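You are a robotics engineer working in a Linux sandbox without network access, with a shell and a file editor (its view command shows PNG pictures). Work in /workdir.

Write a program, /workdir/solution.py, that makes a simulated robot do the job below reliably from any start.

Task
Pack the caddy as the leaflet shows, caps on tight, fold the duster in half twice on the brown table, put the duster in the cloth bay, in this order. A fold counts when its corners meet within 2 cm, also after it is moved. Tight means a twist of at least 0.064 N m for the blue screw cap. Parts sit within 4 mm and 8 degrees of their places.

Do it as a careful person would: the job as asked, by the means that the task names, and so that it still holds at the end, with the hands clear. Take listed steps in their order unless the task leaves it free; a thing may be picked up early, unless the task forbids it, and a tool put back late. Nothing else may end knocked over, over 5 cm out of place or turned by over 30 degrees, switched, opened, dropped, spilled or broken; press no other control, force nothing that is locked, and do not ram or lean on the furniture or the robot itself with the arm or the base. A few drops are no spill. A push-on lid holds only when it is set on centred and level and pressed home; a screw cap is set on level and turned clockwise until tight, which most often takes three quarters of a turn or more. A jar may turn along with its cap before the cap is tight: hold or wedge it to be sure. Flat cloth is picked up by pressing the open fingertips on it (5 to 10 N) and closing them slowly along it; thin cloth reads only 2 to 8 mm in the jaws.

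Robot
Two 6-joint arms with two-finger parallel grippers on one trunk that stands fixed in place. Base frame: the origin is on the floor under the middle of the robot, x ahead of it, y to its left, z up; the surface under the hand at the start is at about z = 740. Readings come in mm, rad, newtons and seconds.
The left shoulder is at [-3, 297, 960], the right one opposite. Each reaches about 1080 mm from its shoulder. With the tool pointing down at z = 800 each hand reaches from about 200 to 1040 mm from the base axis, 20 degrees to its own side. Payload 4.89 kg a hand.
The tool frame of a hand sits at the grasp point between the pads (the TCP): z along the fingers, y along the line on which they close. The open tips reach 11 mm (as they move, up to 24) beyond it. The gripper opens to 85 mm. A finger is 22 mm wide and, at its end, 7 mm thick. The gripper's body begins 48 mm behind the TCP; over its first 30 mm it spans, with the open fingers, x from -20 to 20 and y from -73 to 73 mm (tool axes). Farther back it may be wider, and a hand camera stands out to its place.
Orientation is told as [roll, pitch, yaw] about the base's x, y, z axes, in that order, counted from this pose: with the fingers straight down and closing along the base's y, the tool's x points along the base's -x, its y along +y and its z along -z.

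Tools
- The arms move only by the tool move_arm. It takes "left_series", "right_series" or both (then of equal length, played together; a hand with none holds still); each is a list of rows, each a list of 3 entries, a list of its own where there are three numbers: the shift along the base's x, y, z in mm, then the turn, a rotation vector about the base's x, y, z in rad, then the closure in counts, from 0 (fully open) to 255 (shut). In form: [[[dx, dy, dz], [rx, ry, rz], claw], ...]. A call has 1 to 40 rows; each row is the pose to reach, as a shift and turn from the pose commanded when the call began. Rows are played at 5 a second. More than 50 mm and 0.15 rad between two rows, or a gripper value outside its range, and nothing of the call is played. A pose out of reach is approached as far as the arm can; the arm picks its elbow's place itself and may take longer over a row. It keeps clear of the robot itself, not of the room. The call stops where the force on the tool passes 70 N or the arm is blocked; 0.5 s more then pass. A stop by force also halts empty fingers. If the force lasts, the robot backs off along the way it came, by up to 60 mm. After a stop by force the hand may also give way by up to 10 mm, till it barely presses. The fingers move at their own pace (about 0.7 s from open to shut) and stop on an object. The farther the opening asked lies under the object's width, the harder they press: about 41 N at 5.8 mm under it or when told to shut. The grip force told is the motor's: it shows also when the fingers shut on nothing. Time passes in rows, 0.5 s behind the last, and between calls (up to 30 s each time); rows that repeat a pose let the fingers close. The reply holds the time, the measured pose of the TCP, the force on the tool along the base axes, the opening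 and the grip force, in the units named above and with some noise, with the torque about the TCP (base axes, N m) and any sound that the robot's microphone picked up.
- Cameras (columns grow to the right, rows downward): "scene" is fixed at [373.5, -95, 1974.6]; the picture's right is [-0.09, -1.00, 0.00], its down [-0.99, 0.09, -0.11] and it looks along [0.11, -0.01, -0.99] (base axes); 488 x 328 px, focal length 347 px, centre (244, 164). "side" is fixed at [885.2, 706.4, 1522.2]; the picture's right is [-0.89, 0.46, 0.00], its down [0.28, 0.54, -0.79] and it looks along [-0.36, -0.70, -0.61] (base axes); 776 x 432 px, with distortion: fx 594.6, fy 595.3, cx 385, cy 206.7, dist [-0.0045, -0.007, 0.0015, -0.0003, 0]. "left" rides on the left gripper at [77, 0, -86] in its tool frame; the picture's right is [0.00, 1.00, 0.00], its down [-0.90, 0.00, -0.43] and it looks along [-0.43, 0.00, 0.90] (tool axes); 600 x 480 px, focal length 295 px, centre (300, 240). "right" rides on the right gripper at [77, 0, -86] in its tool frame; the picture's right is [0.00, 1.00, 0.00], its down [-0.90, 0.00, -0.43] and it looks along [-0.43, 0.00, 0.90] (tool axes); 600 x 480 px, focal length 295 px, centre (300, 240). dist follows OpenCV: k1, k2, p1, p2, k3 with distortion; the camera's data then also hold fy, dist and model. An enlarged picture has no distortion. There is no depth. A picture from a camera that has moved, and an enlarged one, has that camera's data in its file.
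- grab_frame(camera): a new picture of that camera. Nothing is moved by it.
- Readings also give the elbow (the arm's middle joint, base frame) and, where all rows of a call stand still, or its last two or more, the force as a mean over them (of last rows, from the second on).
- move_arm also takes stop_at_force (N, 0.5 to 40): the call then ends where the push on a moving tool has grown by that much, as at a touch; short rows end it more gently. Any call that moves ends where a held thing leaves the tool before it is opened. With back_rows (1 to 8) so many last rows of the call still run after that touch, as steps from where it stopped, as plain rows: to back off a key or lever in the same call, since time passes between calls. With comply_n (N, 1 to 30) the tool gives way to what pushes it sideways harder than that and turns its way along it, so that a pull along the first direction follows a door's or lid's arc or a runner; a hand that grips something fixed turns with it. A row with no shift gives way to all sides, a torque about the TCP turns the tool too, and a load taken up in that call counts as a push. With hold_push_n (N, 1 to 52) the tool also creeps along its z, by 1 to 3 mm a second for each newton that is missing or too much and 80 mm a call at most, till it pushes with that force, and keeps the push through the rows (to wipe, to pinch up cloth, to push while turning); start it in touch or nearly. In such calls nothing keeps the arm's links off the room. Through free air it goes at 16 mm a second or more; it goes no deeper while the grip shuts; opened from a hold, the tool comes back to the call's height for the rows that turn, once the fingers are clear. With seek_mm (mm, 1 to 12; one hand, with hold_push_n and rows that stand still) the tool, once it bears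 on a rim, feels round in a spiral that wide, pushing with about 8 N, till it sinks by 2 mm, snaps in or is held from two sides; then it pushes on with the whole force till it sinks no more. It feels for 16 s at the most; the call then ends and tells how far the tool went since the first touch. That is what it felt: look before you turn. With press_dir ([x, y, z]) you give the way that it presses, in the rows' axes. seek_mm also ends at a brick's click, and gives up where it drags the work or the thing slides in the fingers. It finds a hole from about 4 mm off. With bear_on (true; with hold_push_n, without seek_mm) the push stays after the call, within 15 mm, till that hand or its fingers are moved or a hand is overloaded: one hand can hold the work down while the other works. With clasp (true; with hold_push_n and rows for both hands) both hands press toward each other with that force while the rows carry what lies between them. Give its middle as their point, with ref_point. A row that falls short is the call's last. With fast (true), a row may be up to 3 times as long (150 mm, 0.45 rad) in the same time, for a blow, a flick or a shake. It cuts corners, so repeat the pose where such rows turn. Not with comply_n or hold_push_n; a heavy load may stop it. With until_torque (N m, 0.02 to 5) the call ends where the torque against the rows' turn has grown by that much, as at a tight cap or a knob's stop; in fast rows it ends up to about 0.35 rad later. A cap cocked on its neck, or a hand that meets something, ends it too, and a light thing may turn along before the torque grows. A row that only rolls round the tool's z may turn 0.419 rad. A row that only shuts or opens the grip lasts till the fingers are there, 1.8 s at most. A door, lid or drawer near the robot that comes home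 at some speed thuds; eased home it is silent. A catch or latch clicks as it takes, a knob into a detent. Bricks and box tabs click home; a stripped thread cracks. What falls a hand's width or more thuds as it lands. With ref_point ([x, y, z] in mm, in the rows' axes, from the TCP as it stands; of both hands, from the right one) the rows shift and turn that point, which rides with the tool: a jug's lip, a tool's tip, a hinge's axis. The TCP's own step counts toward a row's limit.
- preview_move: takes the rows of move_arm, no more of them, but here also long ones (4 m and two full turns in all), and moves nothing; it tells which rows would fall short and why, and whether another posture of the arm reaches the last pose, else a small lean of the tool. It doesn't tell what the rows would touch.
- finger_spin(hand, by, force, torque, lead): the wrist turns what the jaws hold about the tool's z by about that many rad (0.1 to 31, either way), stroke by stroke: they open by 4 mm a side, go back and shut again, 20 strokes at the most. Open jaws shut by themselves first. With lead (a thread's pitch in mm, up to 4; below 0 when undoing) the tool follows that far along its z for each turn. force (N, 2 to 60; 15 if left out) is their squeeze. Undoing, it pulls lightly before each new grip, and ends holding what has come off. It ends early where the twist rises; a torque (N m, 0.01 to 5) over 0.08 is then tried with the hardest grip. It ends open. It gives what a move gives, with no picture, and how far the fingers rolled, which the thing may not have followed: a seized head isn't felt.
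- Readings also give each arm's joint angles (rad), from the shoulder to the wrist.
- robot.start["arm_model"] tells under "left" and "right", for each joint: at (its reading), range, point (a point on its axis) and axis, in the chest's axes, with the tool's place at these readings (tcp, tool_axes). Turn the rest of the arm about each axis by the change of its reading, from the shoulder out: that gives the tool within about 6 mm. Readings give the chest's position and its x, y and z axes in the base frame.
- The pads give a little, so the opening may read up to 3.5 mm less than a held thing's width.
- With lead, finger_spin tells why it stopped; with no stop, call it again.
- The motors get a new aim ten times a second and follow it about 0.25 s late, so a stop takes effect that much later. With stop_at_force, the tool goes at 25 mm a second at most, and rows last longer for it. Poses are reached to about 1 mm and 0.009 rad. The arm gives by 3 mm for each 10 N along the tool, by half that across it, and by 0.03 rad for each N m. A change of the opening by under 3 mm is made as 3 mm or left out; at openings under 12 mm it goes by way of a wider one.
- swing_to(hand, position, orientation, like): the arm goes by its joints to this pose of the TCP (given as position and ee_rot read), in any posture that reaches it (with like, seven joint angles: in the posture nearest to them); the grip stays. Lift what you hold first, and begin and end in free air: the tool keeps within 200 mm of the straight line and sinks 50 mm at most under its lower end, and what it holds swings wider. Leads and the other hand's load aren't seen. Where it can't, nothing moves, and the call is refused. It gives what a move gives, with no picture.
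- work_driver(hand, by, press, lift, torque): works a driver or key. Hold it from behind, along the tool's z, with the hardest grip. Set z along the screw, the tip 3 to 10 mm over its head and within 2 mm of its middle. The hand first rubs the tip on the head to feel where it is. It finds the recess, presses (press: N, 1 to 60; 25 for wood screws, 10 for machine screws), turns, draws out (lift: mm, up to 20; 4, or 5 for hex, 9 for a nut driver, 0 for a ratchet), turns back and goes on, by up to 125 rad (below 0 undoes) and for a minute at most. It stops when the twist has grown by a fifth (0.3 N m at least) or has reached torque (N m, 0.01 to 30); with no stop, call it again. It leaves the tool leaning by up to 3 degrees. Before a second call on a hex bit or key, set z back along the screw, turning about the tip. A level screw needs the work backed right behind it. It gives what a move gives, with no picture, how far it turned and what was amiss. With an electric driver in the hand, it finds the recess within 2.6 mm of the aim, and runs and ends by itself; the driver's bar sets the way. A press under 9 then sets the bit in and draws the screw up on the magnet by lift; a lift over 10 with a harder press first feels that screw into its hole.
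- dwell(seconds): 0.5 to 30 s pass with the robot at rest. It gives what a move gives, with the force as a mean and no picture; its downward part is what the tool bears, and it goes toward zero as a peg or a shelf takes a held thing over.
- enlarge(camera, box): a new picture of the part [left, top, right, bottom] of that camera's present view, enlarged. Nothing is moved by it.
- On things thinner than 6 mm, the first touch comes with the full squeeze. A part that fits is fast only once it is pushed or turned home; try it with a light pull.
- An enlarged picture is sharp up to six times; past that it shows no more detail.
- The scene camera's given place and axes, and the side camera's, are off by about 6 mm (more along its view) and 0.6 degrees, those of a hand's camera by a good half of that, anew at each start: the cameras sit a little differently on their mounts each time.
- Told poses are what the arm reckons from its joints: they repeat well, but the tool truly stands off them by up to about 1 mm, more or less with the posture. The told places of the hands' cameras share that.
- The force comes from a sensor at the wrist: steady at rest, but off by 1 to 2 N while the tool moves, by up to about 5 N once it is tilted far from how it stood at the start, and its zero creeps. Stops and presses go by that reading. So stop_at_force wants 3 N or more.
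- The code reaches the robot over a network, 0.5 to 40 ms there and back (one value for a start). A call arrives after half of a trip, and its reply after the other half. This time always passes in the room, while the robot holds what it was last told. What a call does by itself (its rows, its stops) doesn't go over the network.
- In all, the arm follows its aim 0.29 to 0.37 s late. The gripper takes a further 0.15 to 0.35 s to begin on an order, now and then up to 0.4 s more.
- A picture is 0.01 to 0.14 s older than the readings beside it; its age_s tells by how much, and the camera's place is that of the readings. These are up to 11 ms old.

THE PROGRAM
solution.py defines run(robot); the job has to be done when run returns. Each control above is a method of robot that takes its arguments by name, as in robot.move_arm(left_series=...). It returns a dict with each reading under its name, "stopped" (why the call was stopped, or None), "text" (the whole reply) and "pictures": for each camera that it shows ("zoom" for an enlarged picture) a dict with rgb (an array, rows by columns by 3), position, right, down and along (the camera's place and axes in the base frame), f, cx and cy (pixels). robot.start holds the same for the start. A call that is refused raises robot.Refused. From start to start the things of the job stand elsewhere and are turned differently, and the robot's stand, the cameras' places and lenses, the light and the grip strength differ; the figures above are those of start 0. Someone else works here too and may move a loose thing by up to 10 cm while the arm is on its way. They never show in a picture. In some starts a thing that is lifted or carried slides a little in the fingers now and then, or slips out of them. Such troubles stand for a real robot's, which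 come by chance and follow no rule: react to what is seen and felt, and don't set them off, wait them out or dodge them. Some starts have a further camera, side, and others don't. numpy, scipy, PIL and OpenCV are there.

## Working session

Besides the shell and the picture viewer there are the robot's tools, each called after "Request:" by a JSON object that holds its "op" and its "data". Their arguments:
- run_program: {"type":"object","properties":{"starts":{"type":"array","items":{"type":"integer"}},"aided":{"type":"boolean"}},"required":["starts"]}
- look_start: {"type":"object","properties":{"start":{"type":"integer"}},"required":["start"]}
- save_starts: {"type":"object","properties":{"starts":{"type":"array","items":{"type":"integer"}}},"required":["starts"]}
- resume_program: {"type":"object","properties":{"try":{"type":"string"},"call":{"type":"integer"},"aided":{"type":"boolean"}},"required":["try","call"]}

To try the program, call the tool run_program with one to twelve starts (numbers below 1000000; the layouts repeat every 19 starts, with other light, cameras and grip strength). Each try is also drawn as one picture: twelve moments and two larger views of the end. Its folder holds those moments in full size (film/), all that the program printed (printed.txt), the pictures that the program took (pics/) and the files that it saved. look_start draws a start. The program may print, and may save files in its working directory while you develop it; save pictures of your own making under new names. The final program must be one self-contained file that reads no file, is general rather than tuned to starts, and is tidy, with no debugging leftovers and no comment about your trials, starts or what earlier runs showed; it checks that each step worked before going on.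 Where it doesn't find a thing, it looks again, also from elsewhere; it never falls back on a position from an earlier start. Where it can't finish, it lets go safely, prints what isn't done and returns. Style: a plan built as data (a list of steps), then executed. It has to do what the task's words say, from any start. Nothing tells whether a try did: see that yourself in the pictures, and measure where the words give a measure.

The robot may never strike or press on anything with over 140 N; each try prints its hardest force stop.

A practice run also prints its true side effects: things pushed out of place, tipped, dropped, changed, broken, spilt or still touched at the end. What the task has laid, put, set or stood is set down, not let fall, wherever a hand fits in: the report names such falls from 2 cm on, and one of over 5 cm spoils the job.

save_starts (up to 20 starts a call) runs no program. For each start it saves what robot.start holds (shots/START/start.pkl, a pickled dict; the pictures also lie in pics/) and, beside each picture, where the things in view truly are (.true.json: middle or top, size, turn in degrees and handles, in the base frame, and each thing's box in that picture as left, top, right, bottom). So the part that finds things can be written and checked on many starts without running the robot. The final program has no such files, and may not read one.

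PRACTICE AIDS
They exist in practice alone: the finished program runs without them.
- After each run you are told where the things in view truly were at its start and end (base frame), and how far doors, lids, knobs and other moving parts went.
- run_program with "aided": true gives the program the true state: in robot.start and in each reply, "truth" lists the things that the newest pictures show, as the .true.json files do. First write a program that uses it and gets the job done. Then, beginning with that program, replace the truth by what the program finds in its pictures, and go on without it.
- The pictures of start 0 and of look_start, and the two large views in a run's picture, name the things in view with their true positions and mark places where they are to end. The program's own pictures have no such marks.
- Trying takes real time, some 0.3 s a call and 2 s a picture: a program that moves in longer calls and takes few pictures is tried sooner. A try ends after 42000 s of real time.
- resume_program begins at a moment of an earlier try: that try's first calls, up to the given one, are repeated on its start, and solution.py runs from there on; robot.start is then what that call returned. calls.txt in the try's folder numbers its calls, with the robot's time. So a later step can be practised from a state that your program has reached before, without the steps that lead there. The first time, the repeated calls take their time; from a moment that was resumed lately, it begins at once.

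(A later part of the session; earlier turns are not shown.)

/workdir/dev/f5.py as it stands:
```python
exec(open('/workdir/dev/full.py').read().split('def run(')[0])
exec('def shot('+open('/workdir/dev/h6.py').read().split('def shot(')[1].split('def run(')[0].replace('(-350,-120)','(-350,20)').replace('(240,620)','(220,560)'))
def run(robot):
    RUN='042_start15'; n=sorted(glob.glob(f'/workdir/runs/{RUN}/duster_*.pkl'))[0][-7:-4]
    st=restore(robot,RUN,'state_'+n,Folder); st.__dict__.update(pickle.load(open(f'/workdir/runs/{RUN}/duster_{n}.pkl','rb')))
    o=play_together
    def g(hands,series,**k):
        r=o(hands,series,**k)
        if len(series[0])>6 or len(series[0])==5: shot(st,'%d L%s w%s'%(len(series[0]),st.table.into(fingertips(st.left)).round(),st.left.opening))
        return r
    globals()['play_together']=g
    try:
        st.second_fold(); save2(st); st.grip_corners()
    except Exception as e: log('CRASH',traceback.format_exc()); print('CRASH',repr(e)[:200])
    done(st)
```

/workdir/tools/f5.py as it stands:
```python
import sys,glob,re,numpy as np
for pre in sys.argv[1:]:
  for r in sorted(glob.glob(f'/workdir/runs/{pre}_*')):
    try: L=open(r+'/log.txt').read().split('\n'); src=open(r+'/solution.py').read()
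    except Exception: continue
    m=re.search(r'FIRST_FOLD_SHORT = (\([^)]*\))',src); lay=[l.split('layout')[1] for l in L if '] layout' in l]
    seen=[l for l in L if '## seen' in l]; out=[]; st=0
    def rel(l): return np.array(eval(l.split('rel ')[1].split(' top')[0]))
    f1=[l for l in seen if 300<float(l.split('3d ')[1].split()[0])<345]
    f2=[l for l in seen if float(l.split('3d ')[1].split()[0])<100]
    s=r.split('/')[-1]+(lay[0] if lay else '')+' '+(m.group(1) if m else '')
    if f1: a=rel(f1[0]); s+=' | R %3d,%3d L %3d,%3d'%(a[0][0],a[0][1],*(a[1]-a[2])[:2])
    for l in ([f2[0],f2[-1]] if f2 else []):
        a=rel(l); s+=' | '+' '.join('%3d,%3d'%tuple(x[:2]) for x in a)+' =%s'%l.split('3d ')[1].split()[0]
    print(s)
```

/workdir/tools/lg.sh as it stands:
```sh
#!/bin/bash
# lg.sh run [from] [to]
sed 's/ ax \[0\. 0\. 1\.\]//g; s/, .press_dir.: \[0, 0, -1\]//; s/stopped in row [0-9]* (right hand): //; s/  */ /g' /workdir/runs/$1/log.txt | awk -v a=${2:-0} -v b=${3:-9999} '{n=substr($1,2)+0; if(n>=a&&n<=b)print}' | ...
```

Request:
{"op": "run_program", "data": {"starts": [40,45,48,54,59,60,46,57,58,62,64,79], "aided": true}}

```text
start 40: the program ran to its end; ended at 946 s after 406 calls; force stops 0; side effects: none; picture: runs/059_start40/film.png
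truly, at the start (base frame, mm): dropper bottle middle [447.0, -169.0, 785.0], turned -148.0 degrees; red spray can middle [425.0, -260.0, 793.0], turned -79.0 degrees; dust blower middle [445.0, -377.0, 796.0], turned -66.0 degrees; polish jar middle [442.0, -506.0, 764.0], turned -73.0 degrees; swab tube middle [500.0, -575.0, 778.0], turned 102.0 degrees; soft dusting brush middle [337.0, -445.0, 759.0], turned 5.0 degrees; stiff flux brush middle [373.0, -442.0, 759.0], turned 5.0 degrees; blue screw cap middle [382.0, -158.0, 750.0], turned 176.0 degrees; red snap cap middle [341.0, -270.0, 755.0], turned -101.0 degrees; green push cap middle [370.0, -337.0, 748.0], turned -84.0 degrees; duster middle [538.0, 67.0, 741.0], its own corners [[350.0, 211.0, 742.0], [394.0, -109.0, 741.0], [715.0, -72.0, 741.0], [671.0, 248.0, 741.0]], 100% lying open; brown table top [644.0, -170.0, 740.0], turned -90.0 degrees; cloth bay top [609.0, -283.0, 746.0], turned -90.0 degrees; brush rest middle [355.0, -428.0, 749.0], turned -85.0 degrees; teal caddy middle [609.0, -360.0, 766.0], turned -90.0 degrees; cleaning kit leaflet middle [859.0, -245.0, 873.0], turned -87.0 degrees
truly, at the end (base frame, mm): dropper bottle middle [541.0, -429.0, 791.0], turned 164.0 degrees; red spray can middle [540.0, -499.0, 799.0], turned -85.0 degrees; dust blower middle [609.0, -428.0, 802.0], turned -66.0 degrees; polish jar middle [609.0, -500.0, 770.0], turned -73.0 degrees; swab tube middle [677.0, -499.0, 784.0], turned 102.0 degrees; soft dusting brush middle [679.0, -409.0, 816.0], turned -57.0 degrees; stiff flux brush middle [679.0, -452.0, 816.0], turned -36.0 degrees; blue screw cap middle [541.0, -429.0, 831.0], turned 121.0 degrees; red snap cap middle [540.0, -499.0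, 844.0], turned -101.0 degrees; green push cap middle [677.0, -499.0, 820.0], turned -85.0 degrees; duster middle [619.0, -279.0, 751.0], its own corners [[696.0, -365.0, 749.0], [692.0, -351.0, 747.0], [693.0, -353.0, 748.0], [695.0, -361.0, 749.0]], 27% lying open; brown table top [644.0, -170.0, 740.0], turned -90.0 degrees; cloth bay top [609.0, -283.0, 746.0], turned -90.0 degrees; cleaning kit leaflet middle [859.0, -245.0, 873.0], turned -87.0 degrees; teal caddy middle [609.0, -360.0, 766.0], turned -90.0 degrees; label middle [552.0, 375.0, 815.0], turned -90.0 degrees
truly, parts that move: mailer right inner wall turns from 90 (shut) to 0 (open) degrees: 0 at the start, 0 to 0 on the way, 0 at the end; mailer right wall top turns from 90 (shut) to 0 (open) degrees: 0 at the start, 0 to 0 on the way, 0 at the end
FAILED stand the spray can in its pocket the spray can slipped out of the jaws
FAILED stand the black brush in the right socket the black brush slipped out of the jaws
FAILED stand the blue brush in the left socket the blue brush slipped out of the jaws

start 45: the program ran to its end; ended at 849 s after 352 calls; force stops 0; side effects: none; picture: runs/059_start45/film.png
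truly, at the start (base frame, mm): dropper bottle middle [461.0, -157.0, 785.0], turned -103.0 degrees; red spray can middle [311.0, -93.0, 793.0], turned 116.0 degrees; dust blower middle [427.0, -336.0, 796.0], turned -159.0 degrees; polish jar middle [452.0, -419.0, 764.0], turned -75.0 degrees; swab tube middle [486.0, -579.0, 778.0], turned 178.0 degrees; soft dusting brush middle [340.0, -473.0, 759.0], turned -8.0 degrees; stiff flux brush middle [376.0, -478.0, 759.0], turned -8.0 degrees; blue screw cap middle [468.0, -216.0, 750.0], turned -124.0 degrees; red snap cap middle [345.0, -271.0, 755.0], turned 174.0 degrees; green push cap middle [337.0, -332.0, 748.0], turned 151.0 degrees; duster middle [533.0, 80.0, 741.0], its own corners [[368.0, 249.0, 742.0], [367.0, -74.0, 741.0], [690.0, -82.0, 741.0], [691.0, 241.0, 741.0]], 100% lying open; brown table top [644.0, -170.0, 740.0], turned -90.0 degrees; cloth bay top [609.0, -283.0, 746.0], turned -90.0 degrees; brush rest middle [361.0, -461.0, 749.0], turned -98.0 degrees; teal caddy middle [609.0, -360.0, 766.0], turned -90.0 degrees; cleaning kit leaflet middle [830.0, -310.0, 873.0], turned -89.0 degrees
truly, at the end (base frame, mm): dropper bottle middle [541.0, -429.0, 791.0], turned -153.0 degrees; red spray can middle [541.0, -500.0, 799.0], turned 117.0 degrees; dust blower middle [609.0, -428.0, 802.0], turned -159.0 degrees; polish jar middle [609.0, -501.0, 770.0], turned -75.0 degrees; swab tube middle [676.0, -500.0, 784.0], turned -180.0 degrees; soft dusting brush middle [679.0, -408.0, 816.0], turned -84.0 degrees; stiff flux brush middle [679.0, -452.0, 816.0], turned -5.0 degrees; blue screw cap middle [541.0, -429.0, 831.0], turned -170.0 degrees; red snap cap middle [541.0, -500.0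, 844.0], turned 174.0 degrees; green push cap middle [676.0, -500.0, 820.0], turned 153.0 degrees; duster middle [614.0, -277.0, 750.0], its own corners [[695.0, -353.0, 750.0], [681.0, -355.0, 747.0], [692.0, -355.0, 747.0], [697.0, -355.0, 748.0]], 27% lying open; brown table top [644.0, -170.0, 740.0], turned -90.0 degrees; cloth bay top [609.0, -283.0, 746.0], turned -90.0 degrees; cleaning kit leaflet middle [830.0, -310.0, 873.0], turned -89.0 degrees; teal caddy middle [609.0, -360.0, 766.0], turned -90.0 degrees; label middle [552.0, 375.0, 815.0], turned -90.0 degrees
truly, parts that move: mailer right outer wall turns from 90 (shut) to 0 (open) degrees: -0 at the start, -0 to -0 on the way, -0 at the end; mailer right back ear turns from 90 (shut) to 0 (open) degrees: 0 at the start, 0 to 0 on the way, 0 at the end; mailer right inner wall turns from 90 (shut) to 0 (open) degrees: 0 at the start, 0 to 0 on the way, 0 at the end; mailer right wall top turns from 90 (shut) to 0 (open) degrees: 0 at the start, 0 to 0 on the way, 0 at the end

start 48: the program ran to its end; ended at 864 s after 382 calls; force stops 0; side effects: none; picture: runs/059_start48/film.png
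truly, at the start (base frame, mm): dropper bottle middle [426.0, -310.0, 785.0], turned -79.0 degrees; red spray can middle [434.0, -378.0, 793.0], turned -79.0 degrees; dust blower middle [431.0, -478.0, 796.0], turned -79.0 degrees; polish jar middle [352.0, -247.0, 764.0], turned 94.0 degrees; swab tube middle [491.0, -689.0, 778.0], turned -55.0 degrees; soft dusting brush middle [352.0, -608.0, 759.0], turned -13.0 degrees; stiff flux brush middle [387.0, -616.0, 759.0], turned -13.0 degrees; blue screw cap middle [494.0, -236.0, 750.0], turned 42.0 degrees; red snap cap middle [349.0, -320.0, 755.0], turned -10.0 degrees; green push cap middle [335.0, -394.0, 748.0], turned -100.0 degrees; duster middle [554.0, -30.0, 741.0], its own corners [[378.0, 128.0, 742.0], [397.0, -195.0, 741.0], [720.0, -182.0, 741.0], [701.0, 141.0, 741.0]], 100% lying open; brown table top [644.0, -270.0, 740.0], turned -90.0 degrees; cloth bay top [609.0, -383.0, 746.0], turned -90.0 degrees; brush rest middle [373.0, -597.0, 749.0], turned -103.0 degrees; teal caddy middle [609.0, -460.0, 766.0], turned -90.0 degrees; cleaning kit leaflet middle [841.0, -428.0, 873.0], turned -88.0 degrees
truly, at the end (base frame, mm): dropper bottle middle [541.0, -527.0, 791.0], turned -142.0 degrees; red spray can middle [541.0, -600.0, 799.0], turned -78.0 degrees; dust blower middle [609.0, -528.0, 802.0], turned -79.0 degrees; polish jar middle [609.0, -600.0, 770.0], turned 94.0 degrees; swab tube middle [677.0, -600.0, 784.0], turned -55.0 degrees; soft dusting brush middle [679.0, -509.0, 816.0], turned -77.0 degrees; stiff flux brush middle [679.0, -553.0, 816.0], turned -41.0 degrees; blue screw cap middle [541.0, -527.0, 831.0], turned -19.0 degrees; red snap cap middle [541.0, -600.0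, 844.0], turned -10.0 degrees; green push cap middle [677.0, -600.0, 820.0], turned -101.0 degrees; duster middle [616.0, -375.0, 751.0], its own corners [[691.0, -462.0, 749.0], [679.0, -450.0, 747.0], [688.0, -453.0, 748.0], [692.0, -462.0, 747.0]], 28% lying open; brown table top [644.0, -270.0, 740.0], turned -90.0 degrees; cloth bay top [609.0, -383.0, 746.0], turned -90.0 degrees; cleaning kit leaflet middle [841.0, -428.0, 873.0], turned -88.0 degrees; teal caddy middle [609.0, -460.0, 766.0], turned -90.0 degrees; mailer right outer wall middle [456.0, 480.0, 741.0], turned to -0.0 degrees (shut 90.0, open 0.0)
truly, parts that move: mailer right outer wall turns from 90 (shut) to 0 (open) degrees: -0 at the start, -0 to -0 on the way, -0 at the end; mailer right front ear turns from 90 (shut) to 0 (open) degrees: -0 at the start, -0 to -0 on the way, -0 at the end; mailer right wall top turns from 90 (shut) to 0 (open) degrees: 0 at the start, 0 to 0 on the way, 0 at the end

start 54: the program ran to its end; ended at 1066 s after 485 calls; force stops 1, the hardest at 165 N; side effects: kit cloth is still touched; picture: runs/059_start54/film.png
truly, at the start (base frame, mm): dropper bottle middle [422.0, -198.0, 785.0], turned 20.0 degrees; red spray can middle [451.0, -320.0, 793.0], turned 176.0 degrees; dust blower middle [451.0, -407.0, 796.0], turned -81.0 degrees; polish jar middle [456.0, -488.0, 764.0], turned -88.0 degrees; swab tube middle [440.0, -551.0, 778.0], turned -160.0 degrees; soft dusting brush middle [342.0, -503.0, 759.0], turned -3.0 degrees; stiff flux brush middle [378.0, -506.0, 759.0], turned -3.0 degrees; blue screw cap middle [355.0, -201.0, 750.0], turned -77.0 degrees; red snap cap middle [360.0, -322.0, 755.0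], turned 147.0 degrees; green push cap middle [344.0, -389.0, 748.0], turned -6.0 degrees; duster middle [528.0, 26.0, 741.0], its own corners [[337.0, 167.0, 742.0], [388.0, -153.0, 741.0], [708.0, -109.0, 741.0], [658.0, 210.0, 741.0]], 100% lying open; brown table top [644.0, -220.0, 740.0], turned -90.0 degrees; cloth bay top [609.0, -333.0, 746.0], turned -90.0 degrees; brush rest middle [361.0, -490.0, 749.0], turned -93.0 degrees; teal caddy middle [609.0, -410.0, 766.0], turned -90.0 degrees
truly, at the end (base frame, mm): dropper bottle middle [541.0, -479.0, 791.0], turned -115.0 degrees; red spray can middle [540.0, -550.0, 799.0], turned 174.0 degrees; dust blower middle [608.0, -478.0, 802.0], turned -60.0 degrees; polish jar middle [609.0, -550.0, 770.0], turned -92.0 degrees; swab tube middle [676.0, -550.0, 784.0], turned -160.0 degrees; soft dusting brush middle [679.0, -459.0, 816.0], turned -56.0 degrees; stiff flux brush middle [679.0, -503.0, 816.0], turned -5.0 degrees; blue screw cap middle [541.0, -479.0, 831.0], turned 148.0 degrees; red snap cap middle [540.0, -550.0, 844.0], turned 146.0 degrees; green push cap middle [676.0, -550.0, 820.0], turned -5.0 degrees; duster middle [883.0, -439.0, 992.0], its own corners [[882.0, -503.0, 1001.0], [826.0, -516.0, 907.0], [817.0, -538.0, 894.0], [874.0, -505.0, 989.0]], 21% lying open; brown table top [644.0, -220.0, 740.0], turned -90.0 degrees; cloth bay top [609.0, -333.0, 746.0], turned -90.0 degrees; cleaning kit leaflet middle [850.0, -360.0, 873.0], turned -97.0 degrees; mailer right outer wall middle [456.0, 530.0, 741.0], turned to -0.0 degrees (shut 90.0, open 0.0); mailer right wall top middle [456.0, 495.0, 741.0], turned to 0.0 degrees (shut 90.0, open 0.0)
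truly, parts that move: mailer right outer wall turns from 90 (shut) to 0 (open) degrees: -0 at the start, -0 to -0 on the way, -0 at the end; mailer right wall top turns from 90 (shut) to 0 (open) degrees: 0 at the start, 0 to 0 on the way, 0 at the end; mailer right front ear turns from 90 (shut) to 0 (open) degrees: -0 at the start, -0 to -0 on the way, -0 at the end
FAILED stand the black brush in the right socket the black brush slipped out of the jaws
FAILED see that the duster lies within the bay the hands did not get there: stopped in row 3 (right hand): the force on the tool passed its limit at 165 N (the readings are from after the stop); the commanded pose is now the measured one
FAILED see that the duster lies within the bay the duster was not found
FAILED see that the duster lies within the bay the duster was not found
FAILED see that the duster lies within the bay the duster was not found

start 59: the program ran to its end; ended at 918 s after 398 calls; force stops 0; side effects: none; picture: runs/059_start59/film.png
truly, at the start (base frame, mm): dropper bottle middle [447.0, -169.0, 785.0], turned -148.0 degrees; red spray can middle [425.0, -260.0, 793.0], turned -79.0 degrees; dust blower middle [445.0, -377.0, 796.0], turned -66.0 degrees; polish jar middle [442.0, -506.0, 764.0], turned -73.0 degrees; swab tube middle [500.0, -574.0, 778.0], turned 102.0 degrees; soft dusting brush middle [337.0, -445.0, 759.0], turned 5.0 degrees; stiff flux brush middle [373.0, -442.0, 759.0], turned 5.0 degrees; blue screw cap middle [382.0, -158.0, 750.0], turned 176.0 degrees; red snap cap middle [341.0, -270.0, 755.0], turned -101.0 degrees; green push cap middle [371.0, -337.0, 748.0], turned -84.0 degrees; duster middle [538.0, 67.0, 741.0], its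 own corners [[350.0, 212.0, 742.0], [394.0, -109.0, 741.0], [715.0, -72.0, 741.0], [671.0, 249.0, 741.0]], 100% lying open; brown table top [644.0, -170.0, 740.0], turned -90.0 degrees; cloth bay top [609.0, -283.0, 746.0], turned -90.0 degrees; brush rest middle [355.0, -428.0, 749.0], turned -85.0 degrees; teal caddy middle [609.0, -360.0, 766.0], turned -90.0 degrees; cleaning kit leaflet middle [859.0, -245.0, 873.0], turned -87.0 degrees
truly, at the end (base frame, mm): dropper bottle middle [540.0, -429.0, 791.0], turned 175.0 degrees; red spray can middle [542.0, -500.0, 799.0], turned -79.0 degrees; dust blower middle [609.0, -427.0, 802.0], turned -66.0 degrees; polish jar middle [609.0, -500.0, 770.0], turned -74.0 degrees; swab tube middle [677.0, -500.0, 784.0], turned 103.0 degrees; soft dusting brush middle [721.0, -448.0, 769.0], turned -96.0 degrees; stiff flux brush middle [680.0, -452.0, 816.0], turned -8.0 degrees; blue screw cap middle [540.0, -429.0, 831.0], turned 137.0 degrees; red snap cap middle [542.0, -500.0, 844.0], turned -101.0 degrees; green push cap middle [677.0, -500.0, 820.0], turned -84.0 degrees; duster middle [612.0, -279.0, 751.0], its own corners [[691.0, -355.0, 758.0], [678.0, -347.0, 747.0], [684.0, -351.0, 753.0], [678.0, -361.0, 759.0]], 27% lying open; brown table top [644.0, -170.0, 740.0], turned -90.0 degrees; cloth bay top [609.0, -283.0, 746.0], turned -90.0 degrees; cleaning kit leaflet middle [859.0, -245.0, 873.0], turned -87.0 degrees; teal caddy middle [609.0, -360.0, 766.0], turned -90.0 degrees; label middle [552.0, 375.0, 815.0], turned -90.0 degrees
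truly, parts that move: mailer right inner wall turns from 90 (shut) to 0 (open) degrees: 0 at the start, 0 to 0 on the way, 0 at the end; mailer right wall top turns from 90 (shut) to 0 (open) degrees: 0 at the start, 0 to 0 on the way, 0 at the end
FAILED stand the blue brush in the left socket the blue brush does not sit right
FAILED stand the blue brush in the left socket the hand cannot get at the blue brush
FAILED stand the blue brush in the left socket the hand cannot get at the blue brush
FAILED stand the blue brush in the left socket the hand cannot get at the blue brush

start 60: the program ran to its end; ended at 1011 s after 443 calls; force stops 0; side effects: none; picture: runs/059_start60/film.png
truly, at the start (base frame, mm): dropper bottle middle [614.0, -259.0, 785.0], turned -92.0 degrees; red spray can middle [586.0, -332.0, 793.0], turned -90.0 degrees; dust blower middle [604.0, -444.0, 796.0], turned -102.0 degrees; polish jar middle [602.0, -536.0, 764.0], turned -87.0 degrees; swab tube middle [499.0, -617.0, 778.0], turned -28.0 degrees; soft dusting brush middle [486.0, -509.0, 759.0], turned 0.0 degrees; stiff flux brush middle [522.0, -509.0, 759.0], turned 0.0 degrees; blue screw cap middle [699.0, -194.0, 750.0], turned -167.0 degrees; red snap cap middle [510.0, -319.0, 755.0], turned 51.0 degrees; green push cap middle [527.0, -398.0, 748.0], turned 42.0 degrees; duster middle [707.0, -5.0, 741.0], its own corners [[530.0, 153.0, 742.0], [550.0, -170.0, 741.0], [873.0, -156.0, 741.0], [853.0, 166.0, 741.0]], 100% lying open; brown table top [794.0, -220.0, 740.0], turned -90.0 degrees; cloth bay top [759.0, -333.0, 746.0], turned -90.0 degrees; brush rest middle [505.0, -494.0, 749.0], turned -90.0 degrees; label middle [702.0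, 325.0, 815.0], turned -90.0 degrees; wire reel middle [554.0, 345.0, 750.0], turned -90.0 degrees
truly, at the end (base frame, mm): dropper bottle middle [691.0, -478.0, 791.0], turned 128.0 degrees; red spray can middle [692.0, -550.0, 799.0], turned -90.0 degrees; dust blower middle [759.0, -477.0, 802.0], turned -102.0 degrees; polish jar middle [759.0, -549.0, 770.0], turned -87.0 degrees; swab tube middle [827.0, -550.0, 784.0], turned -28.0 degrees; soft dusting brush middle [829.0, -459.0, 816.0], turned -85.0 degrees; stiff flux brush middle [829.0, -502.0, 816.0], turned -5.0 degrees; blue screw cap middle [691.0, -478.0, 831.0], turned 58.0 degrees; red snap cap middle [692.0, -550.0, 844.0], turned 51.0 degrees; green push cap middle [827.0, -550.0, 820.0], turned 38.0 degrees; duster middle [766.0, -328.0, 751.0], its own corners [[840.0, -413.0, 749.0], [842.0, -399.0, 747.0], [842.0, -402.0, 749.0], [841.0, -407.0, 749.0]], 26% lying open; brown table top [794.0, -220.0, 740.0], turned -90.0 degrees; cloth bay top [759.0, -333.0, 746.0], turned -90.0 degrees; cleaning kit leaflet middle [999.0, -317.0, 873.0], turned -90.0 degrees; teal caddy middle [759.0, -410.0, 766.0], turned -90.0 degrees; mailer right front ear middle [517.0, 539.0, 741.0], turned to -0.0 degrees (shut 90.0, open 0.0)
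truly, parts that move: mailer front wall turns from 90 (shut) to 0 (open) degrees: 0 at the start, 0 to 0 on the way, 0 at the end; mailer right front ear turns from 90 (shut) to 0 (open) degrees: -0 at the start, -0 to -0 on the way, -0 at the end; mailer right outer wall turns from 90 (shut) to 0 (open) degrees: -0 at the start, -0 to -0 on the way, -0 at the end
FAILED stand the black brush in the right socket the black brush slipped out of the jaws

start 46: the program ran to its end; ended at 839 s after 354 calls; force stops 0; side effects: none; picture: runs/059_start46/film.png
truly, at the start (base frame, mm): dropper bottle middle [544.0, -240.0, 785.0], turned -72.0 degrees; red spray can middle [598.0, -317.0, 793.0], turned -85.0 degrees; dust blower middle [602.0, -410.0, 796.0], turned -79.0 degrees; polish jar middle [599.0, -491.0, 764.0], turned -86.0 degrees; swab tube middle [632.0, -625.0, 778.0], turned -82.0 degrees; soft dusting brush middle [499.0, -513.0, 759.0], turned -7.0 degrees; stiff flux brush middle [535.0, -517.0, 759.0], turned -7.0 degrees; blue screw cap middle [460.0, -410.0, 750.0], turned 179.0 degrees; red snap cap middle [519.0, -316.0, 755.0], turned -173.0 degrees; green push cap middle [515.0, -403.0, 748.0], turned -163.0 degrees; duster middle [718.0, -24.0, 741.0], its own corners [[538.0, 130.0, 742.0], [565.0, -192.0, 741.0], [887.0, -172.0, 741.0], [861.0, 150.0, 741.0]], 100% lying open; brown table top [794.0, -220.0, 740.0], turned -90.0 degrees; cloth bay top [759.0, -333.0, 746.0], turned -90.0 degrees; brush rest middle [519.0, -500.0, 749.0], turned -97.0 degrees; label middle [702.0, 325.0, 815.0], turned -90.0 degrees; wire reel middle [554.0, 345.0, 750.0], turned -90.0 degrees
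truly, at the end (base frame, mm): dropper bottle middle [691.0, -479.0, 791.0], turned -107.0 degrees; red spray can middle [692.0, -552.0, 799.0], turned -85.0 degrees; dust blower middle [760.0, -480.0, 802.0], turned -69.0 degrees; polish jar middle [760.0, -552.0, 770.0], turned -75.0 degrees; swab tube middle [828.0, -551.0, 784.0], turned -84.0 degrees; soft dusting brush middle [830.0, -460.0, 816.0], turned -56.0 degrees; stiff flux brush middle [830.0, -503.0, 816.0], turned -5.0 degrees; blue screw cap middle [691.0, -479.0, 831.0], turned 144.0 degrees; red snap cap middle [692.0, -552.0, 844.0], turned -173.0 degrees; green push cap middle [828.0, -551.0, 820.0], turned -172.0 degrees; duster middle [762.0, -330.0, 751.0], its own corners [[836.0, -409.0, 752.0], [840.0, -403.0, 747.0], [840.0, -411.0, 748.0], [838.0, -408.0, 750.0]], 28% lying open; brown table top [794.0, -220.0, 740.0], turned -90.0 degrees; cloth bay top [759.0, -334.0, 746.0], turned -90.0 degrees; cleaning kit leaflet middle [1020.0, -330.0, 873.0], turned -93.0 degrees; teal caddy middle [760.0, -411.0, 766.0], turned -90.0 degrees; mailer right front ear middle [517.0, 539.0, 741.0], turned to -0.0 degrees (shut 90.0, open 0.0)
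truly, parts that move: mailer right front ear turns from 90 (shut) to 0 (open) degrees: -0 at the start, -0 to -0 on the way, -0 at the end; mailer front wall turns from 90 (shut) to 0 (open) degrees: 0 at the start, 0 to 0 on the way, 0 at the end; mailer right outer wall turns from 90 (shut) to 0 (open) degrees: -0 at the start, -0 to -0 on the way, -0 at the end

start 57: the program ran to its end; ended at 893 s after 364 calls; force stops 0; side effects: none; picture: runs/059_start57/film.png
truly, at the start (base frame, mm): dropper bottle middle [524.0, -175.0, 785.0], turned 159.0 degrees; red spray can middle [521.0, -246.0, 793.0], turned -53.0 degrees; dust blower middle [550.0, -386.0, 796.0], turned -77.0 degrees; polish jar middle [549.0, -483.0, 764.0], turned -93.0 degrees; swab tube middle [526.0, -563.0, 778.0], turned -131.0 degrees; soft dusting brush middle [442.0, -434.0, 759.0], turned -2.0 degrees; stiff flux brush middle [478.0, -435.0, 759.0], turned -2.0 degrees; blue screw cap middle [465.0, -153.0, 750.0], turned -114.0 degrees; red snap cap middle [433.0, -266.0, 755.0], turned -157.0 degrees; green push cap middle [587.0, -145.0, 748.0], turned 104.0 degrees; duster middle [630.0, 72.0, 741.0], its own corners [[440.0, 213.0, 742.0], [489.0, -107.0, 741.0], [809.0, -63.0, 741.0], [760.0, 256.0, 741.0]], 100% lying open; brown table top [744.0, -170.0, 740.0], turned -90.0 degrees; cloth bay top [709.0, -283.0, 746.0], turned -90.0 degrees; brush rest middle [461.0, -420.0, 749.0], turned -92.0 degrees; teal caddy middle [709.0, -360.0, 766.0], turned -90.0 degrees; label middle [652.0, 375.0, 815.0], turned -90.0 degrees
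truly, at the end (base frame, mm): dropper bottle middle [642.0, -427.0, 791.0], turned 118.0 degrees; red spray can middle [642.0, -501.0, 799.0], turned -53.0 degrees; dust blower middle [709.0, -428.0, 802.0], turned -77.0 degrees; polish jar middle [709.0, -500.0, 770.0], turned -81.0 degrees; swab tube middle [778.0, -500.0, 784.0], turned -130.0 degrees; soft dusting brush middle [780.0, -408.0, 816.0], turned -79.0 degrees; stiff flux brush middle [780.0, -452.0, 816.0], turned -36.0 degrees; blue screw cap middle [642.0, -427.0, 831.0], turned -155.0 degrees; red snap cap middle [642.0, -501.0, 844.0], turned -167.0 degrees; green push cap middle [778.0, -500.0, 820.0], turned 105.0 degrees; duster middle [719.0, -280.0, 751.0], its own corners [[792.0, -363.0, 751.0], [794.0, -354.0, 747.0], [796.0, -359.0, 748.0], [791.0, -361.0, 749.0]], 27% lying open; brown table top [744.0, -170.0, 740.0], turned -90.0 degrees; cloth bay top [709.0, -283.0, 746.0], turned -90.0 degrees; cleaning kit leaflet middle [967.0, -317.0, 873.0], turned -92.0 degrees; teal caddy middle [709.0, -360.0, 766.0], turned -90.0 degrees; wire reel middle [504.0, 395.0, 750.0], turned -90.0 degrees
truly, parts that move: mailer right inner wall turns from 90 (shut) to 0 (open) degrees: 0 at the start, 0 to 0 on the way, 0 at the end; mailer right outer wall turns from 90 (shut) to 0 (open) degrees: -0 at the start, -0 to -0 on the way, -0 at the end; mailer right wall top turns from 90 (shut) to 0 (open) degrees: 0 at the start, 0 to 0 on the way, 0 at the end; mailer right front ear turns from 90 (shut) to 0 (open) degrees: -0 at the start, -0 to -0 on the way, -0 at the end

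start 58: the program ran to its end; ended at 951 s after 423 calls; force stops 0; side effects: none; picture: runs/059_start58/film.png
truly, at the start (base frame, mm): dropper bottle middle [515.0, -220.0, 785.0], turned 104.0 degrees; red spray can middle [499.0, -285.0, 793.0], turned -97.0 degrees; dust blower middle [504.0, -374.0, 796.0], turned -99.0 degrees; polish jar middle [503.0, -467.0, 764.0], turned -89.0 degrees; swab tube middle [515.0, -548.0, 778.0], turned -178.0 degrees; soft dusting brush middle [380.0, -454.0, 759.0], turned 5.0 degrees; stiff flux brush middle [416.0, -451.0, 759.0], turned 5.0 degrees; blue screw cap middle [461.0, -177.0, 750.0], turned -1.0 degrees; red snap cap middle [403.0, -265.0, 755.0], turned -92.0 degrees; green push cap middle [402.0, -334.0, 748.0], turned 150.0 degrees; duster middle [589.0, 70.0, 741.0], its own corners [[439.0, 253.0, 742.0], [410.0, -69.0, 741.0], [731.0, -105.0, 741.0], [760.0, 217.0, 741.0]], 100% lying open; brown table top [694.0, -170.0, 740.0], turned -90.0 degrees; cloth bay top [659.0, -283.0, 746.0], turned -90.0 degrees; brush rest middle [398.0, -438.0, 749.0], turned -85.0 degrees; teal caddy middle [659.0, -360.0, 766.0], turned -90.0 degrees; label middle [602.0, 375.0, 815.0], turned -90.0 degrees
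truly, at the end (base frame, mm): dropper bottle middle [591.0, -429.0, 791.0], turned -27.0 degrees; red spray can middle [592.0, -501.0, 799.0], turned -97.0 degrees; dust blower middle [660.0, -428.0, 802.0], turned -87.0 degrees; polish jar middle [659.0, -500.0, 770.0], turned -89.0 degrees; swab tube middle [496.0, -508.0, 756.0], turned -39.0 degrees; soft dusting brush middle [729.0, -408.0, 816.0], turned -54.0 degrees; stiff flux brush middle [729.0, -451.0, 816.0], turned 4.0 degrees; blue screw cap middle [591.0, -429.0, 831.0], turned -130.0 degrees; red snap cap middle [592.0, -501.0, 844.0], turned -91.0 degrees; green push cap middle [402.0, -334.0, 748.0], turned 150.0 degrees; duster middle [667.0, -281.0, 751.0], its own corners [[742.0, -363.0, 751.0], [735.0, -359.0, 747.0], [738.0, -363.0, 749.0], [746.0, -358.0, 748.0]], 27% lying open; brown table top [694.0, -170.0, 740.0], turned -90.0 degrees; cloth bay top [659.0, -283.0, 746.0], turned -90.0 degrees; cleaning kit leaflet middle [889.0, -353.0, 873.0], turned -90.0 degrees; teal caddy middle [659.0, -360.0, 766.0], turned -90.0 degrees; mailer right inner wall middle [506.0, 511.0, 741.0], turned to 0.0 degrees (shut 90.0, open 0.0)
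truly, parts that move: mailer right inner wall turns from 90 (shut) to 0 (open) degrees: 0 at the start, 0 to 0 on the way, 0 at the end; mailer right wall top turns from 90 (shut) to 0 (open) degrees: 0 at the start, 0 to 0 on the way, 0 at the end; mailer right outer wall turns from 90 (shut) to 0 (open) degrees: -0 at the start, -0 to -0 on the way, -0 at the end; mailer right front ear turns from 90 (shut) to 0 (open) degrees: -0 at the start, -0 to -0 on the way, -0 at the end
FAILED stand the swab tube in its pocket the swab tube slipped out of the jaws
FAILED stand the swab tube in its pocket the hand cannot get at the swab tube
FAILED stand the swab tube in its pocket the hand cannot get at the swab tube
FAILED stand the swab tube in its pocket the hand cannot get at the swab tube
FAILED press the green cap on the swab tube the hand cannot get at the green cap
FAILED press the green cap on the swab tube the hand cannot get at the green cap
FAILED press the green cap on the swab tube the hand cannot get at the green cap
FAILED press the green cap on the swab tube the hand cannot get at the green cap

start 62: the program ran to its end; ended at 887 s after 386 calls; force stops 0; side effects: none; picture: runs/059_start62/film.png
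truly, at the start (base frame, mm): dropper bottle middle [490.0, -253.0, 785.0], turned -91.0 degrees; red spray can middle [410.0, -316.0, 793.0], turned -112.0 degrees; dust blower middle [463.0, -393.0, 796.0], turned -94.0 degrees; polish jar middle [505.0, -500.0, 764.0], turned -76.0 degrees; swab tube middle [474.0, -586.0, 778.0], turned 179.0 degrees; soft dusting brush middle [390.0, -510.0, 759.0], turned -2.0 degrees; stiff flux brush middle [426.0, -512.0, 759.0], turned -2.0 degrees; blue screw cap middle [426.0, -248.0, 750.0], turned 37.0 degrees; red snap cap middle [378.0, -186.0, 755.0], turned -165.0 degrees; green push cap middle [385.0, -390.0, 748.0], turned -117.0 degrees; duster middle [568.0, 45.0, 741.0], its own corners [[392.0, 204.0, 742.0], [411.0, -119.0, 741.0], [733.0, -107.0, 741.0], [715.0, 215.0, 741.0]], 100% lying open; brown table top [694.0, -220.0, 740.0], turned -90.0 degrees; cloth bay top [659.0, -333.0, 746.0], turned -90.0 degrees; brush rest middle [410.0, -496.0, 749.0], turned -92.0 degrees; teal caddy middle [659.0, -410.0, 766.0], turned -90.0 degrees; label middle [602.0, 325.0, 815.0], turned -90.0 degrees
truly, at the end (base frame, mm): dropper bottle middle [591.0, -477.0, 791.0], turned 144.0 degrees; red spray can middle [591.0, -550.0, 799.0], turned -121.0 degrees; dust blower middle [659.0, -477.0, 802.0], turned -95.0 degrees; polish jar middle [659.0, -550.0, 770.0], turned -76.0 degrees; swab tube middle [728.0, -550.0, 784.0], turned 178.0 degrees; soft dusting brush middle [729.0, -459.0, 816.0], turned -56.0 degrees; stiff flux brush middle [729.0, -502.0, 816.0], turned -5.0 degrees; blue screw cap middle [591.0, -477.0, 831.0], turned -86.0 degrees; red snap cap middle [591.0, -550.0, 844.0], turned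 -165.0 degrees; green push cap middle [728.0, -550.0, 820.0], turned -125.0 degrees; duster middle [665.0, -330.0, 751.0], its own corners [[741.0, -416.0, 750.0], [734.0, -407.0, 747.0], [741.0, -407.0, 748.0], [738.0, -414.0, 748.0]], 27% lying open; brown table top [694.0, -220.0, 740.0], turned -90.0 degrees; cloth bay top [659.0, -333.0, 746.0], turned -90.0 degrees; cleaning kit leaflet middle [917.0, -297.0, 873.0], turned -91.0 degrees; teal caddy middle [659.0, -410.0, 766.0], turned -90.0 degrees; mailer right inner wall middle [506.0, 461.0, 741.0], turned to 0.0 degrees (shut 90.0, open 0.0)
truly, parts that move: mailer right inner wall turns from 90 (shut) to 0 (open) degrees: 0 at the start, 0 to 0 on the way, 0 at the end; mailer right front ear turns from 90 (shut) to 0 (open) degrees: -0 at the start, -0 to -0 on the way, -0 at the end; mailer right outer wall turns from 90 (shut) to 0 (open) degrees: -0 at the start, -0 to -0 on the way, -0 at the end; mailer right wall top turns from 90 (shut) to 0 (open) degrees: 0 at the start, 0 to 0 on the way, 0 at the end

start 64: the program ran to its end; ended at 981 s after 440 calls; force stops 0; side effects: none; picture: runs/059_start64/film.png
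truly, at the start (base frame, mm): dropper bottle middle [461.0, -157.0, 785.0], turned -103.0 degrees; red spray can middle [311.0, -93.0, 793.0], turned 116.0 degrees; dust blower middle [427.0, -336.0, 796.0], turned -159.0 degrees; polish jar middle [452.0, -419.0, 764.0], turned -75.0 degrees; swab tube middle [486.0, -579.0, 778.0], turned 178.0 degrees; soft dusting brush middle [340.0, -473.0, 759.0], turned -8.0 degrees; stiff flux brush middle [376.0, -478.0, 759.0], turned -8.0 degrees; blue screw cap middle [468.0, -216.0, 750.0], turned -124.0 degrees; red snap cap middle [345.0, -271.0, 755.0], turned 174.0 degrees; green push cap middle [337.0, -332.0, 748.0], turned 151.0 degrees; duster middle [533.0, 80.0, 741.0], its own corners [[368.0, 249.0, 742.0], [367.0, -74.0, 741.0], [690.0, -82.0, 741.0], [691.0, 241.0, 741.0]], 100% lying open; brown table top [644.0, -170.0, 740.0], turned -90.0 degrees; cloth bay top [609.0, -283.0, 746.0], turned -90.0 degrees; brush rest middle [361.0, -461.0, 749.0], turned -98.0 degrees; teal caddy middle [609.0, -360.0, 766.0], turned -90.0 degrees; label middle [552.0, 375.0, 815.0], turned -90.0 degrees
truly, at the end (base frame, mm): dropper bottle middle [542.0, -430.0, 791.0], turned -163.0 degrees; red spray can middle [540.0, -502.0, 799.0], turned 116.0 degrees; dust blower middle [611.0, -430.0, 802.0], turned -160.0 degrees; polish jar middle [610.0, -502.0, 770.0], turned -76.0 degrees; swab tube middle [678.0, -504.0, 784.0], turned 178.0 degrees; soft dusting brush middle [680.0, -411.0, 816.0], turned -58.0 degrees; stiff flux brush middle [679.0, -454.0, 816.0], turned -5.0 degrees; blue screw cap middle [542.0, -430.0, 831.0], turned 177.0 degrees; red snap cap middle [540.0, -502.0, 844.0], turned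 174.0 degrees; green push cap middle [678.0, -504.0, 820.0], turned 151.0 degrees; duster middle [602.0, -283.0, 758.0], its own corners [[711.0, -359.0, 747.0], [505.0, -246.0, 741.0], [681.0, -345.0, 748.0], [701.0, -361.0, 747.0]], 28% lying open; brown table top [644.0, -170.0, 740.0], turned -90.0 degrees; cloth bay top [612.0, -285.0, 746.0], turned -91.0 degrees; teal caddy middle [611.0, -362.0, 766.0], turned -91.0 degrees; cleaning kit leaflet middle [830.0, -310.0, 873.0], turned -89.0 degrees; label middle [552.0, 375.0, 815.0], turned -90.0 degrees
truly, parts that move: mailer right inner wall turns from 90 (shut) to 0 (open) degrees: 0 at the start, 0 to 0 on the way, 0 at the end; mailer right wall top turns from 90 (shut) to 0 (open) degrees: 0 at the start, 0 to 0 on the way, 0 at the end
FAILED see that the duster lies within the bay the duster does not lie within the bay
FAILED see that the duster lies within the bay the duster does not lie within the bay
FAILED see that the duster lies within the bay the duster does not lie within the bay
FAILED see that the duster lies within the bay the duster does not lie within the bay

start 79: the program ran to its end; ended at 844 s after 349 calls; force stops 0; side effects: none; picture: runs/059_start79/film.png
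truly, at the start (base frame, mm): dropper bottle middle [614.0, -259.0, 785.0], turned -92.0 degrees; red spray can middle [586.0, -332.0, 793.0], turned -90.0 degrees; dust blower middle [604.0, -444.0, 796.0], turned -102.0 degrees; polish jar middle [602.0, -536.0, 764.0], turned -87.0 degrees; swab tube middle [499.0, -617.0, 778.0], turned -28.0 degrees; soft dusting brush middle [486.0, -509.0, 759.0], turned 0.0 degrees; stiff flux brush middle [522.0, -509.0, 759.0], turned 0.0 degrees; blue screw cap middle [699.0, -194.0, 750.0], turned -167.0 degrees; red snap cap middle [510.0, -319.0, 755.0], turned 51.0 degrees; green push cap middle [527.0, -398.0, 748.0], turned 42.0 degrees; duster middle [707.0, -5.0, 741.0], its own corners [[530.0, 153.0, 742.0], [550.0, -170.0, 741.0], [873.0, -156.0, 741.0], [853.0, 166.0, 741.0]], 100% lying open; brown table top [794.0, -220.0, 740.0], turned -90.0 degrees; cloth bay top [759.0, -333.0, 746.0], turned -90.0 degrees; brush rest middle [505.0, -494.0, 749.0], turned -90.0 degrees; teal caddy middle [759.0, -410.0, 766.0], turned -90.0 degrees; label middle [702.0, 325.0, 815.0], turned -90.0 degrees
truly, at the end (base frame, mm): dropper bottle middle [691.0, -478.0, 791.0], turned -115.0 degrees; red spray can middle [692.0, -550.0, 799.0], turned -89.0 degrees; dust blower middle [759.0, -478.0, 802.0], turned -102.0 degrees; polish jar middle [759.0, -550.0, 770.0], turned -87.0 degrees; swab tube middle [828.0, -550.0, 784.0], turned -29.0 degrees; soft dusting brush middle [829.0, -459.0, 816.0], turned -59.0 degrees; stiff flux brush middle [829.0, -503.0, 816.0], turned -37.0 degrees; blue screw cap middle [691.0, -478.0, 831.0], turned 169.0 degrees; red snap cap middle [692.0, -550.0, 844.0], turned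 52.0 degrees; green push cap middle [828.0, -550.0, 820.0], turned 41.0 degrees; duster middle [770.0, -330.0, 751.0], its own corners [[842.0, -413.0, 747.0], [846.0, -399.0, 747.0], [844.0, -408.0, 747.0], [832.0, -409.0, 751.0]], 27% lying open; brown table top [794.0, -220.0, 740.0], turned -90.0 degrees; cloth bay top [759.0, -333.0, 746.0], turned -90.0 degrees; cleaning kit leaflet middle [999.0, -317.0, 873.0], turned -90.0 degrees; teal caddy middle [759.0, -410.0, 766.0], turned -90.0 degrees; mailer right outer wall middle [606.0, 530.0, 741.0], turned to -0.0 degrees (shut 90.0, open 0.0)
truly, parts that move: mailer right outer wall turns from 90 (shut) to 0 (open) degrees: -0 at the start, -0 to -0 on the way, -0 at the end; mailer right wall top turns from 90 (shut) to 0 (open) degrees: 0 at the start, 0 to 0 on the way, 0 at the end; mailer right inner wall turns from 90 (shut) to 0 (open) degrees: 0 at the start, 0 to 0 on the way, 0 at the end; mailer right front ear turns from 90 (shut) to 0 (open) degrees: -0 at the start, -0 to -0 on the way, -0 at the end; mailer front wall turns from 90 (shut) to 0 (open) degrees: 0 at the start, 0 to 0 on the way, 0 at the end
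```

```bash
cd /workdir && python tools/f5.py 059; echo; W=220 tools/lg.sh 059_start54 | sed -n '/=== fold the duster in half again/,$p' | grep -v misfit | head -60
```

```text
059_start40 2 {} (39.5, 60.5) | R   0,  1 L   1,-10 |   1, -1   6, -6   8, -6 =10 |   1, -2   3,-10   4,-14 =15
059_start45 7 {} (39.5, 60.5) | R   3, -6 L  -2,-12 |   7,  1  11,  0  12,  6 =14 |  11,  0  16,  0  14,  2 =16
059_start46 8 {} (39.5, 60.5) | R  -9,  3 L  -1, -6 |   1, -8  -9, -6  -5, -4 =11 |   0, -8  -2, -5  -4, -6 =9
059_start48 10 {} (39.5, 60.5) | R  -1, -2 L   0, -8 |   5, -2   0, -8  14, -5 =23 |   9, -3  13,-12  12,-12 =18
059_start54 16 {} (39.5, 60.5) | R  -7,  1 L   1, -6 |   1, -6  11,-16   9,-15 =19 |  -7, -1 -17,-10 -18, -7 =20
059_start57 0 {} (39.5, 60.5) | R  -4,  3 L   1, -9 |   0, -5  -6, -8   1, -7 =10 |   2, -5  -3, -7  -2, -9 =10
059_start58 1 {} (39.5, 60.5) | R  -2,  0 L   3, -6 |   1, -5   7,  1   6, -1 =9 |   3, -4  11,  1   7, -4 =11
059_start59 2 {} (39.5, 60.5) | R  -6,  4 L   2, -7 |   2, -5  -1,-11   9, -7 =14 |   6, -4   0,-14  13, -8 =19
059_start60 3 {} (39.5, 60.5) | R  -3,  5 L   2, -6 |   0, -4  -2, -5   1,-11 =12 |   0, -3  -1, -8  -2,-14 =14
059_start62 5 {} (39.5, 60.5) | R   2, -6 L   0,-12 |   6,  1   4, -5  13,  2 =13 |   7,  0   4, -7   7, -9 =12
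059_start64 7 {} (39.5, 60.5) | R   1, -6 L  -5,-12 |  10,  3  14, -3  27,  8 =28 |   2,-11  -3,-24  -2,-28 =28
059_start79 3 {} (39.5, 60.5) | R  -8,  5 L   2, -5 |  -3, -8 -11, -9  -1, -9 =17 |  -2, -9 -14,-10  -4,-14 =18

[383 828s] ===== fold the duster in half again
[386 840s] ## seen 326x160 3d 323 c1 [-13, 346, 1] rel [[0, -6, 10], [-317, -13, 10], [-323, -15, -1]] top 756 open 0.51 w 84.40
[386 840s] hook 329.20 z [-0. 0.5 -0.87] x [ 1. 0. -0.] 85.00 [-329. 343.7 -21.65]
[390 856s] move_arm {'stop_at_force': 8} -> [279.1 -67.8 748.9] F [0.3 1.7 0.6] Tz 0.05 w 84.40
[392 862s] hooked 85.20 2.30
[392 862s] hook 493.01 z [ 0. -0.5 -0.87] x [ 1. 0. -0.] 85.00 [-329. 478.51 -21.65]
[396 878s] move_arm {'stop_at_force': 8} -> [279. 68.4 748.2] F [-1.1 0.3 -0.3] Tz 0.16 w 85.20
[398 884s] hooked 8.50 2.30
[401 892s] P down c1 (-21,348,1) rel (1,-7,4) (-19,-6,33) (-6,-2,31) 3d 39 R (-9,21,11) w 3.60 2.30 Fy 3.7 x -1.00 -1.00
[407 908s] ## seen 153x171 3d 19 c1 [-20, 348, 1] rel [[1, -6, 1], [11, -16, 0], [9, -15, 3]] top 765 open 0.28 w 85.20
[407 908s] ===== turn the duster's corners to the table's edge
[409 910s] ## seen 153x172 3d 19 c1 [-20, 348, 1] rel [[1, -6, 1], [11, -16, 0], [9, -15, 3]] top 765 open 0.28 w 85.20
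[413 918s] move_arm {'hold_push_n': 7.0} -> [529.8 -10.9 757.7] F [-0.4 0.8 1.6] Tz 0.01 w 85.20
[414 920s] move_arm {'hold_push_n': 7.0} -> [529.9 -10.7 754.4] F [-0.8 0.4 5.7] Tz 0.00 w 85.20
[415 928s] move_arm {'hold_push_n': 7.0} -> [341.6 22.8 753.9] F [ 1.3 -0.3 7.2] Tz 0.03 w 86.10
[416 930s] ===== lay the duster in the cloth bay
[420 942s] ## seen 172x153 3d 20 c1 [-320, 380, 0] rel [[-7, -1, 1], [-17, -10, -2], [-18, -7, 0]] top 763 open 0.28 w 85.20
[420 942s] hook 368.20 z [-0. 0.5 -0.87] x [-1. -0. 0.] 85.00 [-329. 382.7 -21.65]
[423 950s] move_arm {'stop_at_force': 8} -> [278.5 -28.8 748.8] F [-0.1 1.4 0.7] Tz 0.01 w 85.20
[425 956s] hooked 85.20 4.00
[428 971s] P towed c1 (-127,158,15) rel (173,-138,31) (170,-149,43) (167,-154,43) 3d 231 R (169,-148,4) w 85.20 3.60 Fy 1.3 x -1.00 -0.26
[431 977s] ===== see that the duster lies within the bay
[435 985s] ## seen 170x165 3d 265 c1 [-127, 158, 15] rel [[213, -131, -4], [222, -145, -8], [208, -156, 7]] top 798 open 0.32 w 84.80
[439 991s] move_arm {'hold_push_n': 7.0} -> [ 602.7 -326.4 764.3] F [-0.6 1.2 1.9] Tz 0.00 w 84.80
[440 993s] move_arm {'hold_push_n': 7.0} -> [ 602.5 -326.3 759.9] F [-1. 1. 3.4] Tz -0.01 w 85.20
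[441 995s] move_arm {'hold_push_n': 7.0} -> [ 602.6 -326.2 759.4] F [-1.4 1. 6.8] Tz -0.01 w 85.20
[442 997s] move_arm {'hold_push_n': 7.0} -> [ 629.3 -339. 759.1] F [-4. 2.6 7.6] Tz 0.00 w 86.10
[447 1004s] ## seen 182x158 3d 266 c1 [-126, 135, 21] rel [[213, -108, -13], [227, -122, -14], [227, -138, -1]] top 800 open 0.34 w 84.80
[451 1011s] move_arm {'hold_push_n': 7.0} -> [ 611.6 -335.2 764.3] F [-0.7 0.9 1.5] Tz 0.00 w 84.80
[452 1013s] move_arm {'hold_push_n': 7.0} -> [ 611.7 -335.1 758.7] F [-0.5 0.7 1.6] Tz -0.01 w 84.80
[453 1015s] move_arm {'hold_push_n': 7.0} -> [ 611.5 -335.3 756.6] F [-1.9 0.9 6.2] Tz 0.00 w 85.20
[454 1016s] move_arm {'hold_push_n': 7.0} -> the force on the tool passed its limit at 165 N (the readings are from after th ['stops so far: 1, the hardest at 165 N'] [ 612.7 -335.3 758.7] F [-1.2 0.7 4.6] Tz 0.00 w 85.2
[454 1016s] FAILED the hands did not get there: the force on the tool passed its limit at 165 N (the readings are from after the stop); the commanded pose is now the measured one 
[455 1017s] move_arm {} -> ['stops so far: 1, the hardest at 165 N'] [ 420.4 520. 1069.5] F [-0.4 0.6 0.4] Tz 0.01 w 85.20
[456 1019s] move_arm {} -> ['stops so far: 1, the hardest at 165 N'] [ 612.5 -335.2 758.9] F [-0.5 0.2 3.2] Tz -0.01 w 85.20
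[457 1020s] move_arm {} -> ['stops so far: 1, the hardest at 165 N'] [ 420.4 520. 1069.5] F [-0.4 0.3 0.1] Tz 0.01 w 85.20
[458 1021s] move_arm {'hold_push_n': 1} -> ['stops so far: 1, the hardest at 165 N'] [ 612.2 -335.1 759.5] F [-0.5 0.4 1.8] Tz -0.03 w 85.20
[459 1025s] move_arm {} -> ['stops so far: 1, the hardest at 165 N'] [ 612.5 -334.9 930.2] F [-0.6 0.8 0.8] Tz -0.04 w 84.80
[460 1028s] move_arm {} -> ['stops so far: 1, the hardest at 165 N'] [ 628.8 -430.7 1063.4] F [-0.5 0.8 1.3] Tz -0.02 w 84.80
[461 1028s] CADDY NOT IN PLACE
[462 1029s] move_arm {} -> ['stops so far: 1, the hardest at 165 N'] [ 627.7 -429.5 1063.1] F [0. 0.8 1.2] Tz -0.01 w 84.80
[464 1034s] move_arm {} -> ['stops so far: 1, the hardest at 165 N'] [ 630.9 -330.2 1060.8] F [-1. -0.2 1.7] Tz -0.01 w 84.80
[465 1034s] caddy [ 608.04 -410.35 739.55]
[465 1034s] find_caddy_again -> None 
[465 1034s] recover -> None (1.1s)
[465 1034s] ===== see that the duster lies within the bay
[466 1039s] move_arm {} -> ['stops so far: 1, the hardest at 165 N'] [ 654.7 -323.7 999.5] F [-0.4 0.9 1.2] Tz 0.04 w 84.80
[468 1042s] move_arm {} -> ['stops so far: 1, the hardest at 165 N'] [ 771.3 -356. 1029.4] F [-0.3 1.1 1.2] Tz 0.03 w 84.80
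[470 1045s] move_arm {} -> ['stops so far: 1, the hardest at 165 N'] [ 836.9 -390. 1059.8] F [-0.9 0.6 0.8] Tz -0.03 w 84.80
[472 1047s] move_arm {} -> ['stops so far: 1, the hardest at 165 N'] [ 923.5 -428.2 1059.4] F [-0.9 0.7 0.9] Tz 0.00 w 84.80
[473 1047s] FAILED the duster was not found 
[474 1049s] move_arm {} -> ['stops so far: 1, the hardest at 165 N'] [ 420.1 520.1 1069.6] F [-0.5 0.6 0.2] Tz 0.00 w 85.20
[475 1051s] move_arm {} -> ['stops so far: 1, the hardest at 165 N'] [ 923.5 -428.2 1059.5] F [-1. 0.6 1.2] Tz 0.00 w 84.80
[476 1052s] move_arm {} -> ['stops so far: 1, the hardest at 165 N'] [ 419.9 520. 1070.8] F [-0.5 0.4 0. ] Tz -0.01 w 85.20
[477 1053s] move_arm {} -> ['stops so far: 1, the hardest at 165 N'] [ 923.4 -428.3 1059.5] F [-0.9 0.6 1. ] Tz -0.01 w 84.80
[477 1053s] recover [] RAISED Failed('no free way for the hand')
[477 1053s] RECOVER FAILED no free way for the hand
[477 1053s] ===== see that the duster lies within the bay
[477 1053s] FAILED the duster was not found 
[478 1056s] move_arm {} -> ['stops so far: 1, the hardest at 165 N'] [ 419.9 520. 1070.7] F [-0.3 0.6 -0.2] Tz -0.01 w 85.20
```

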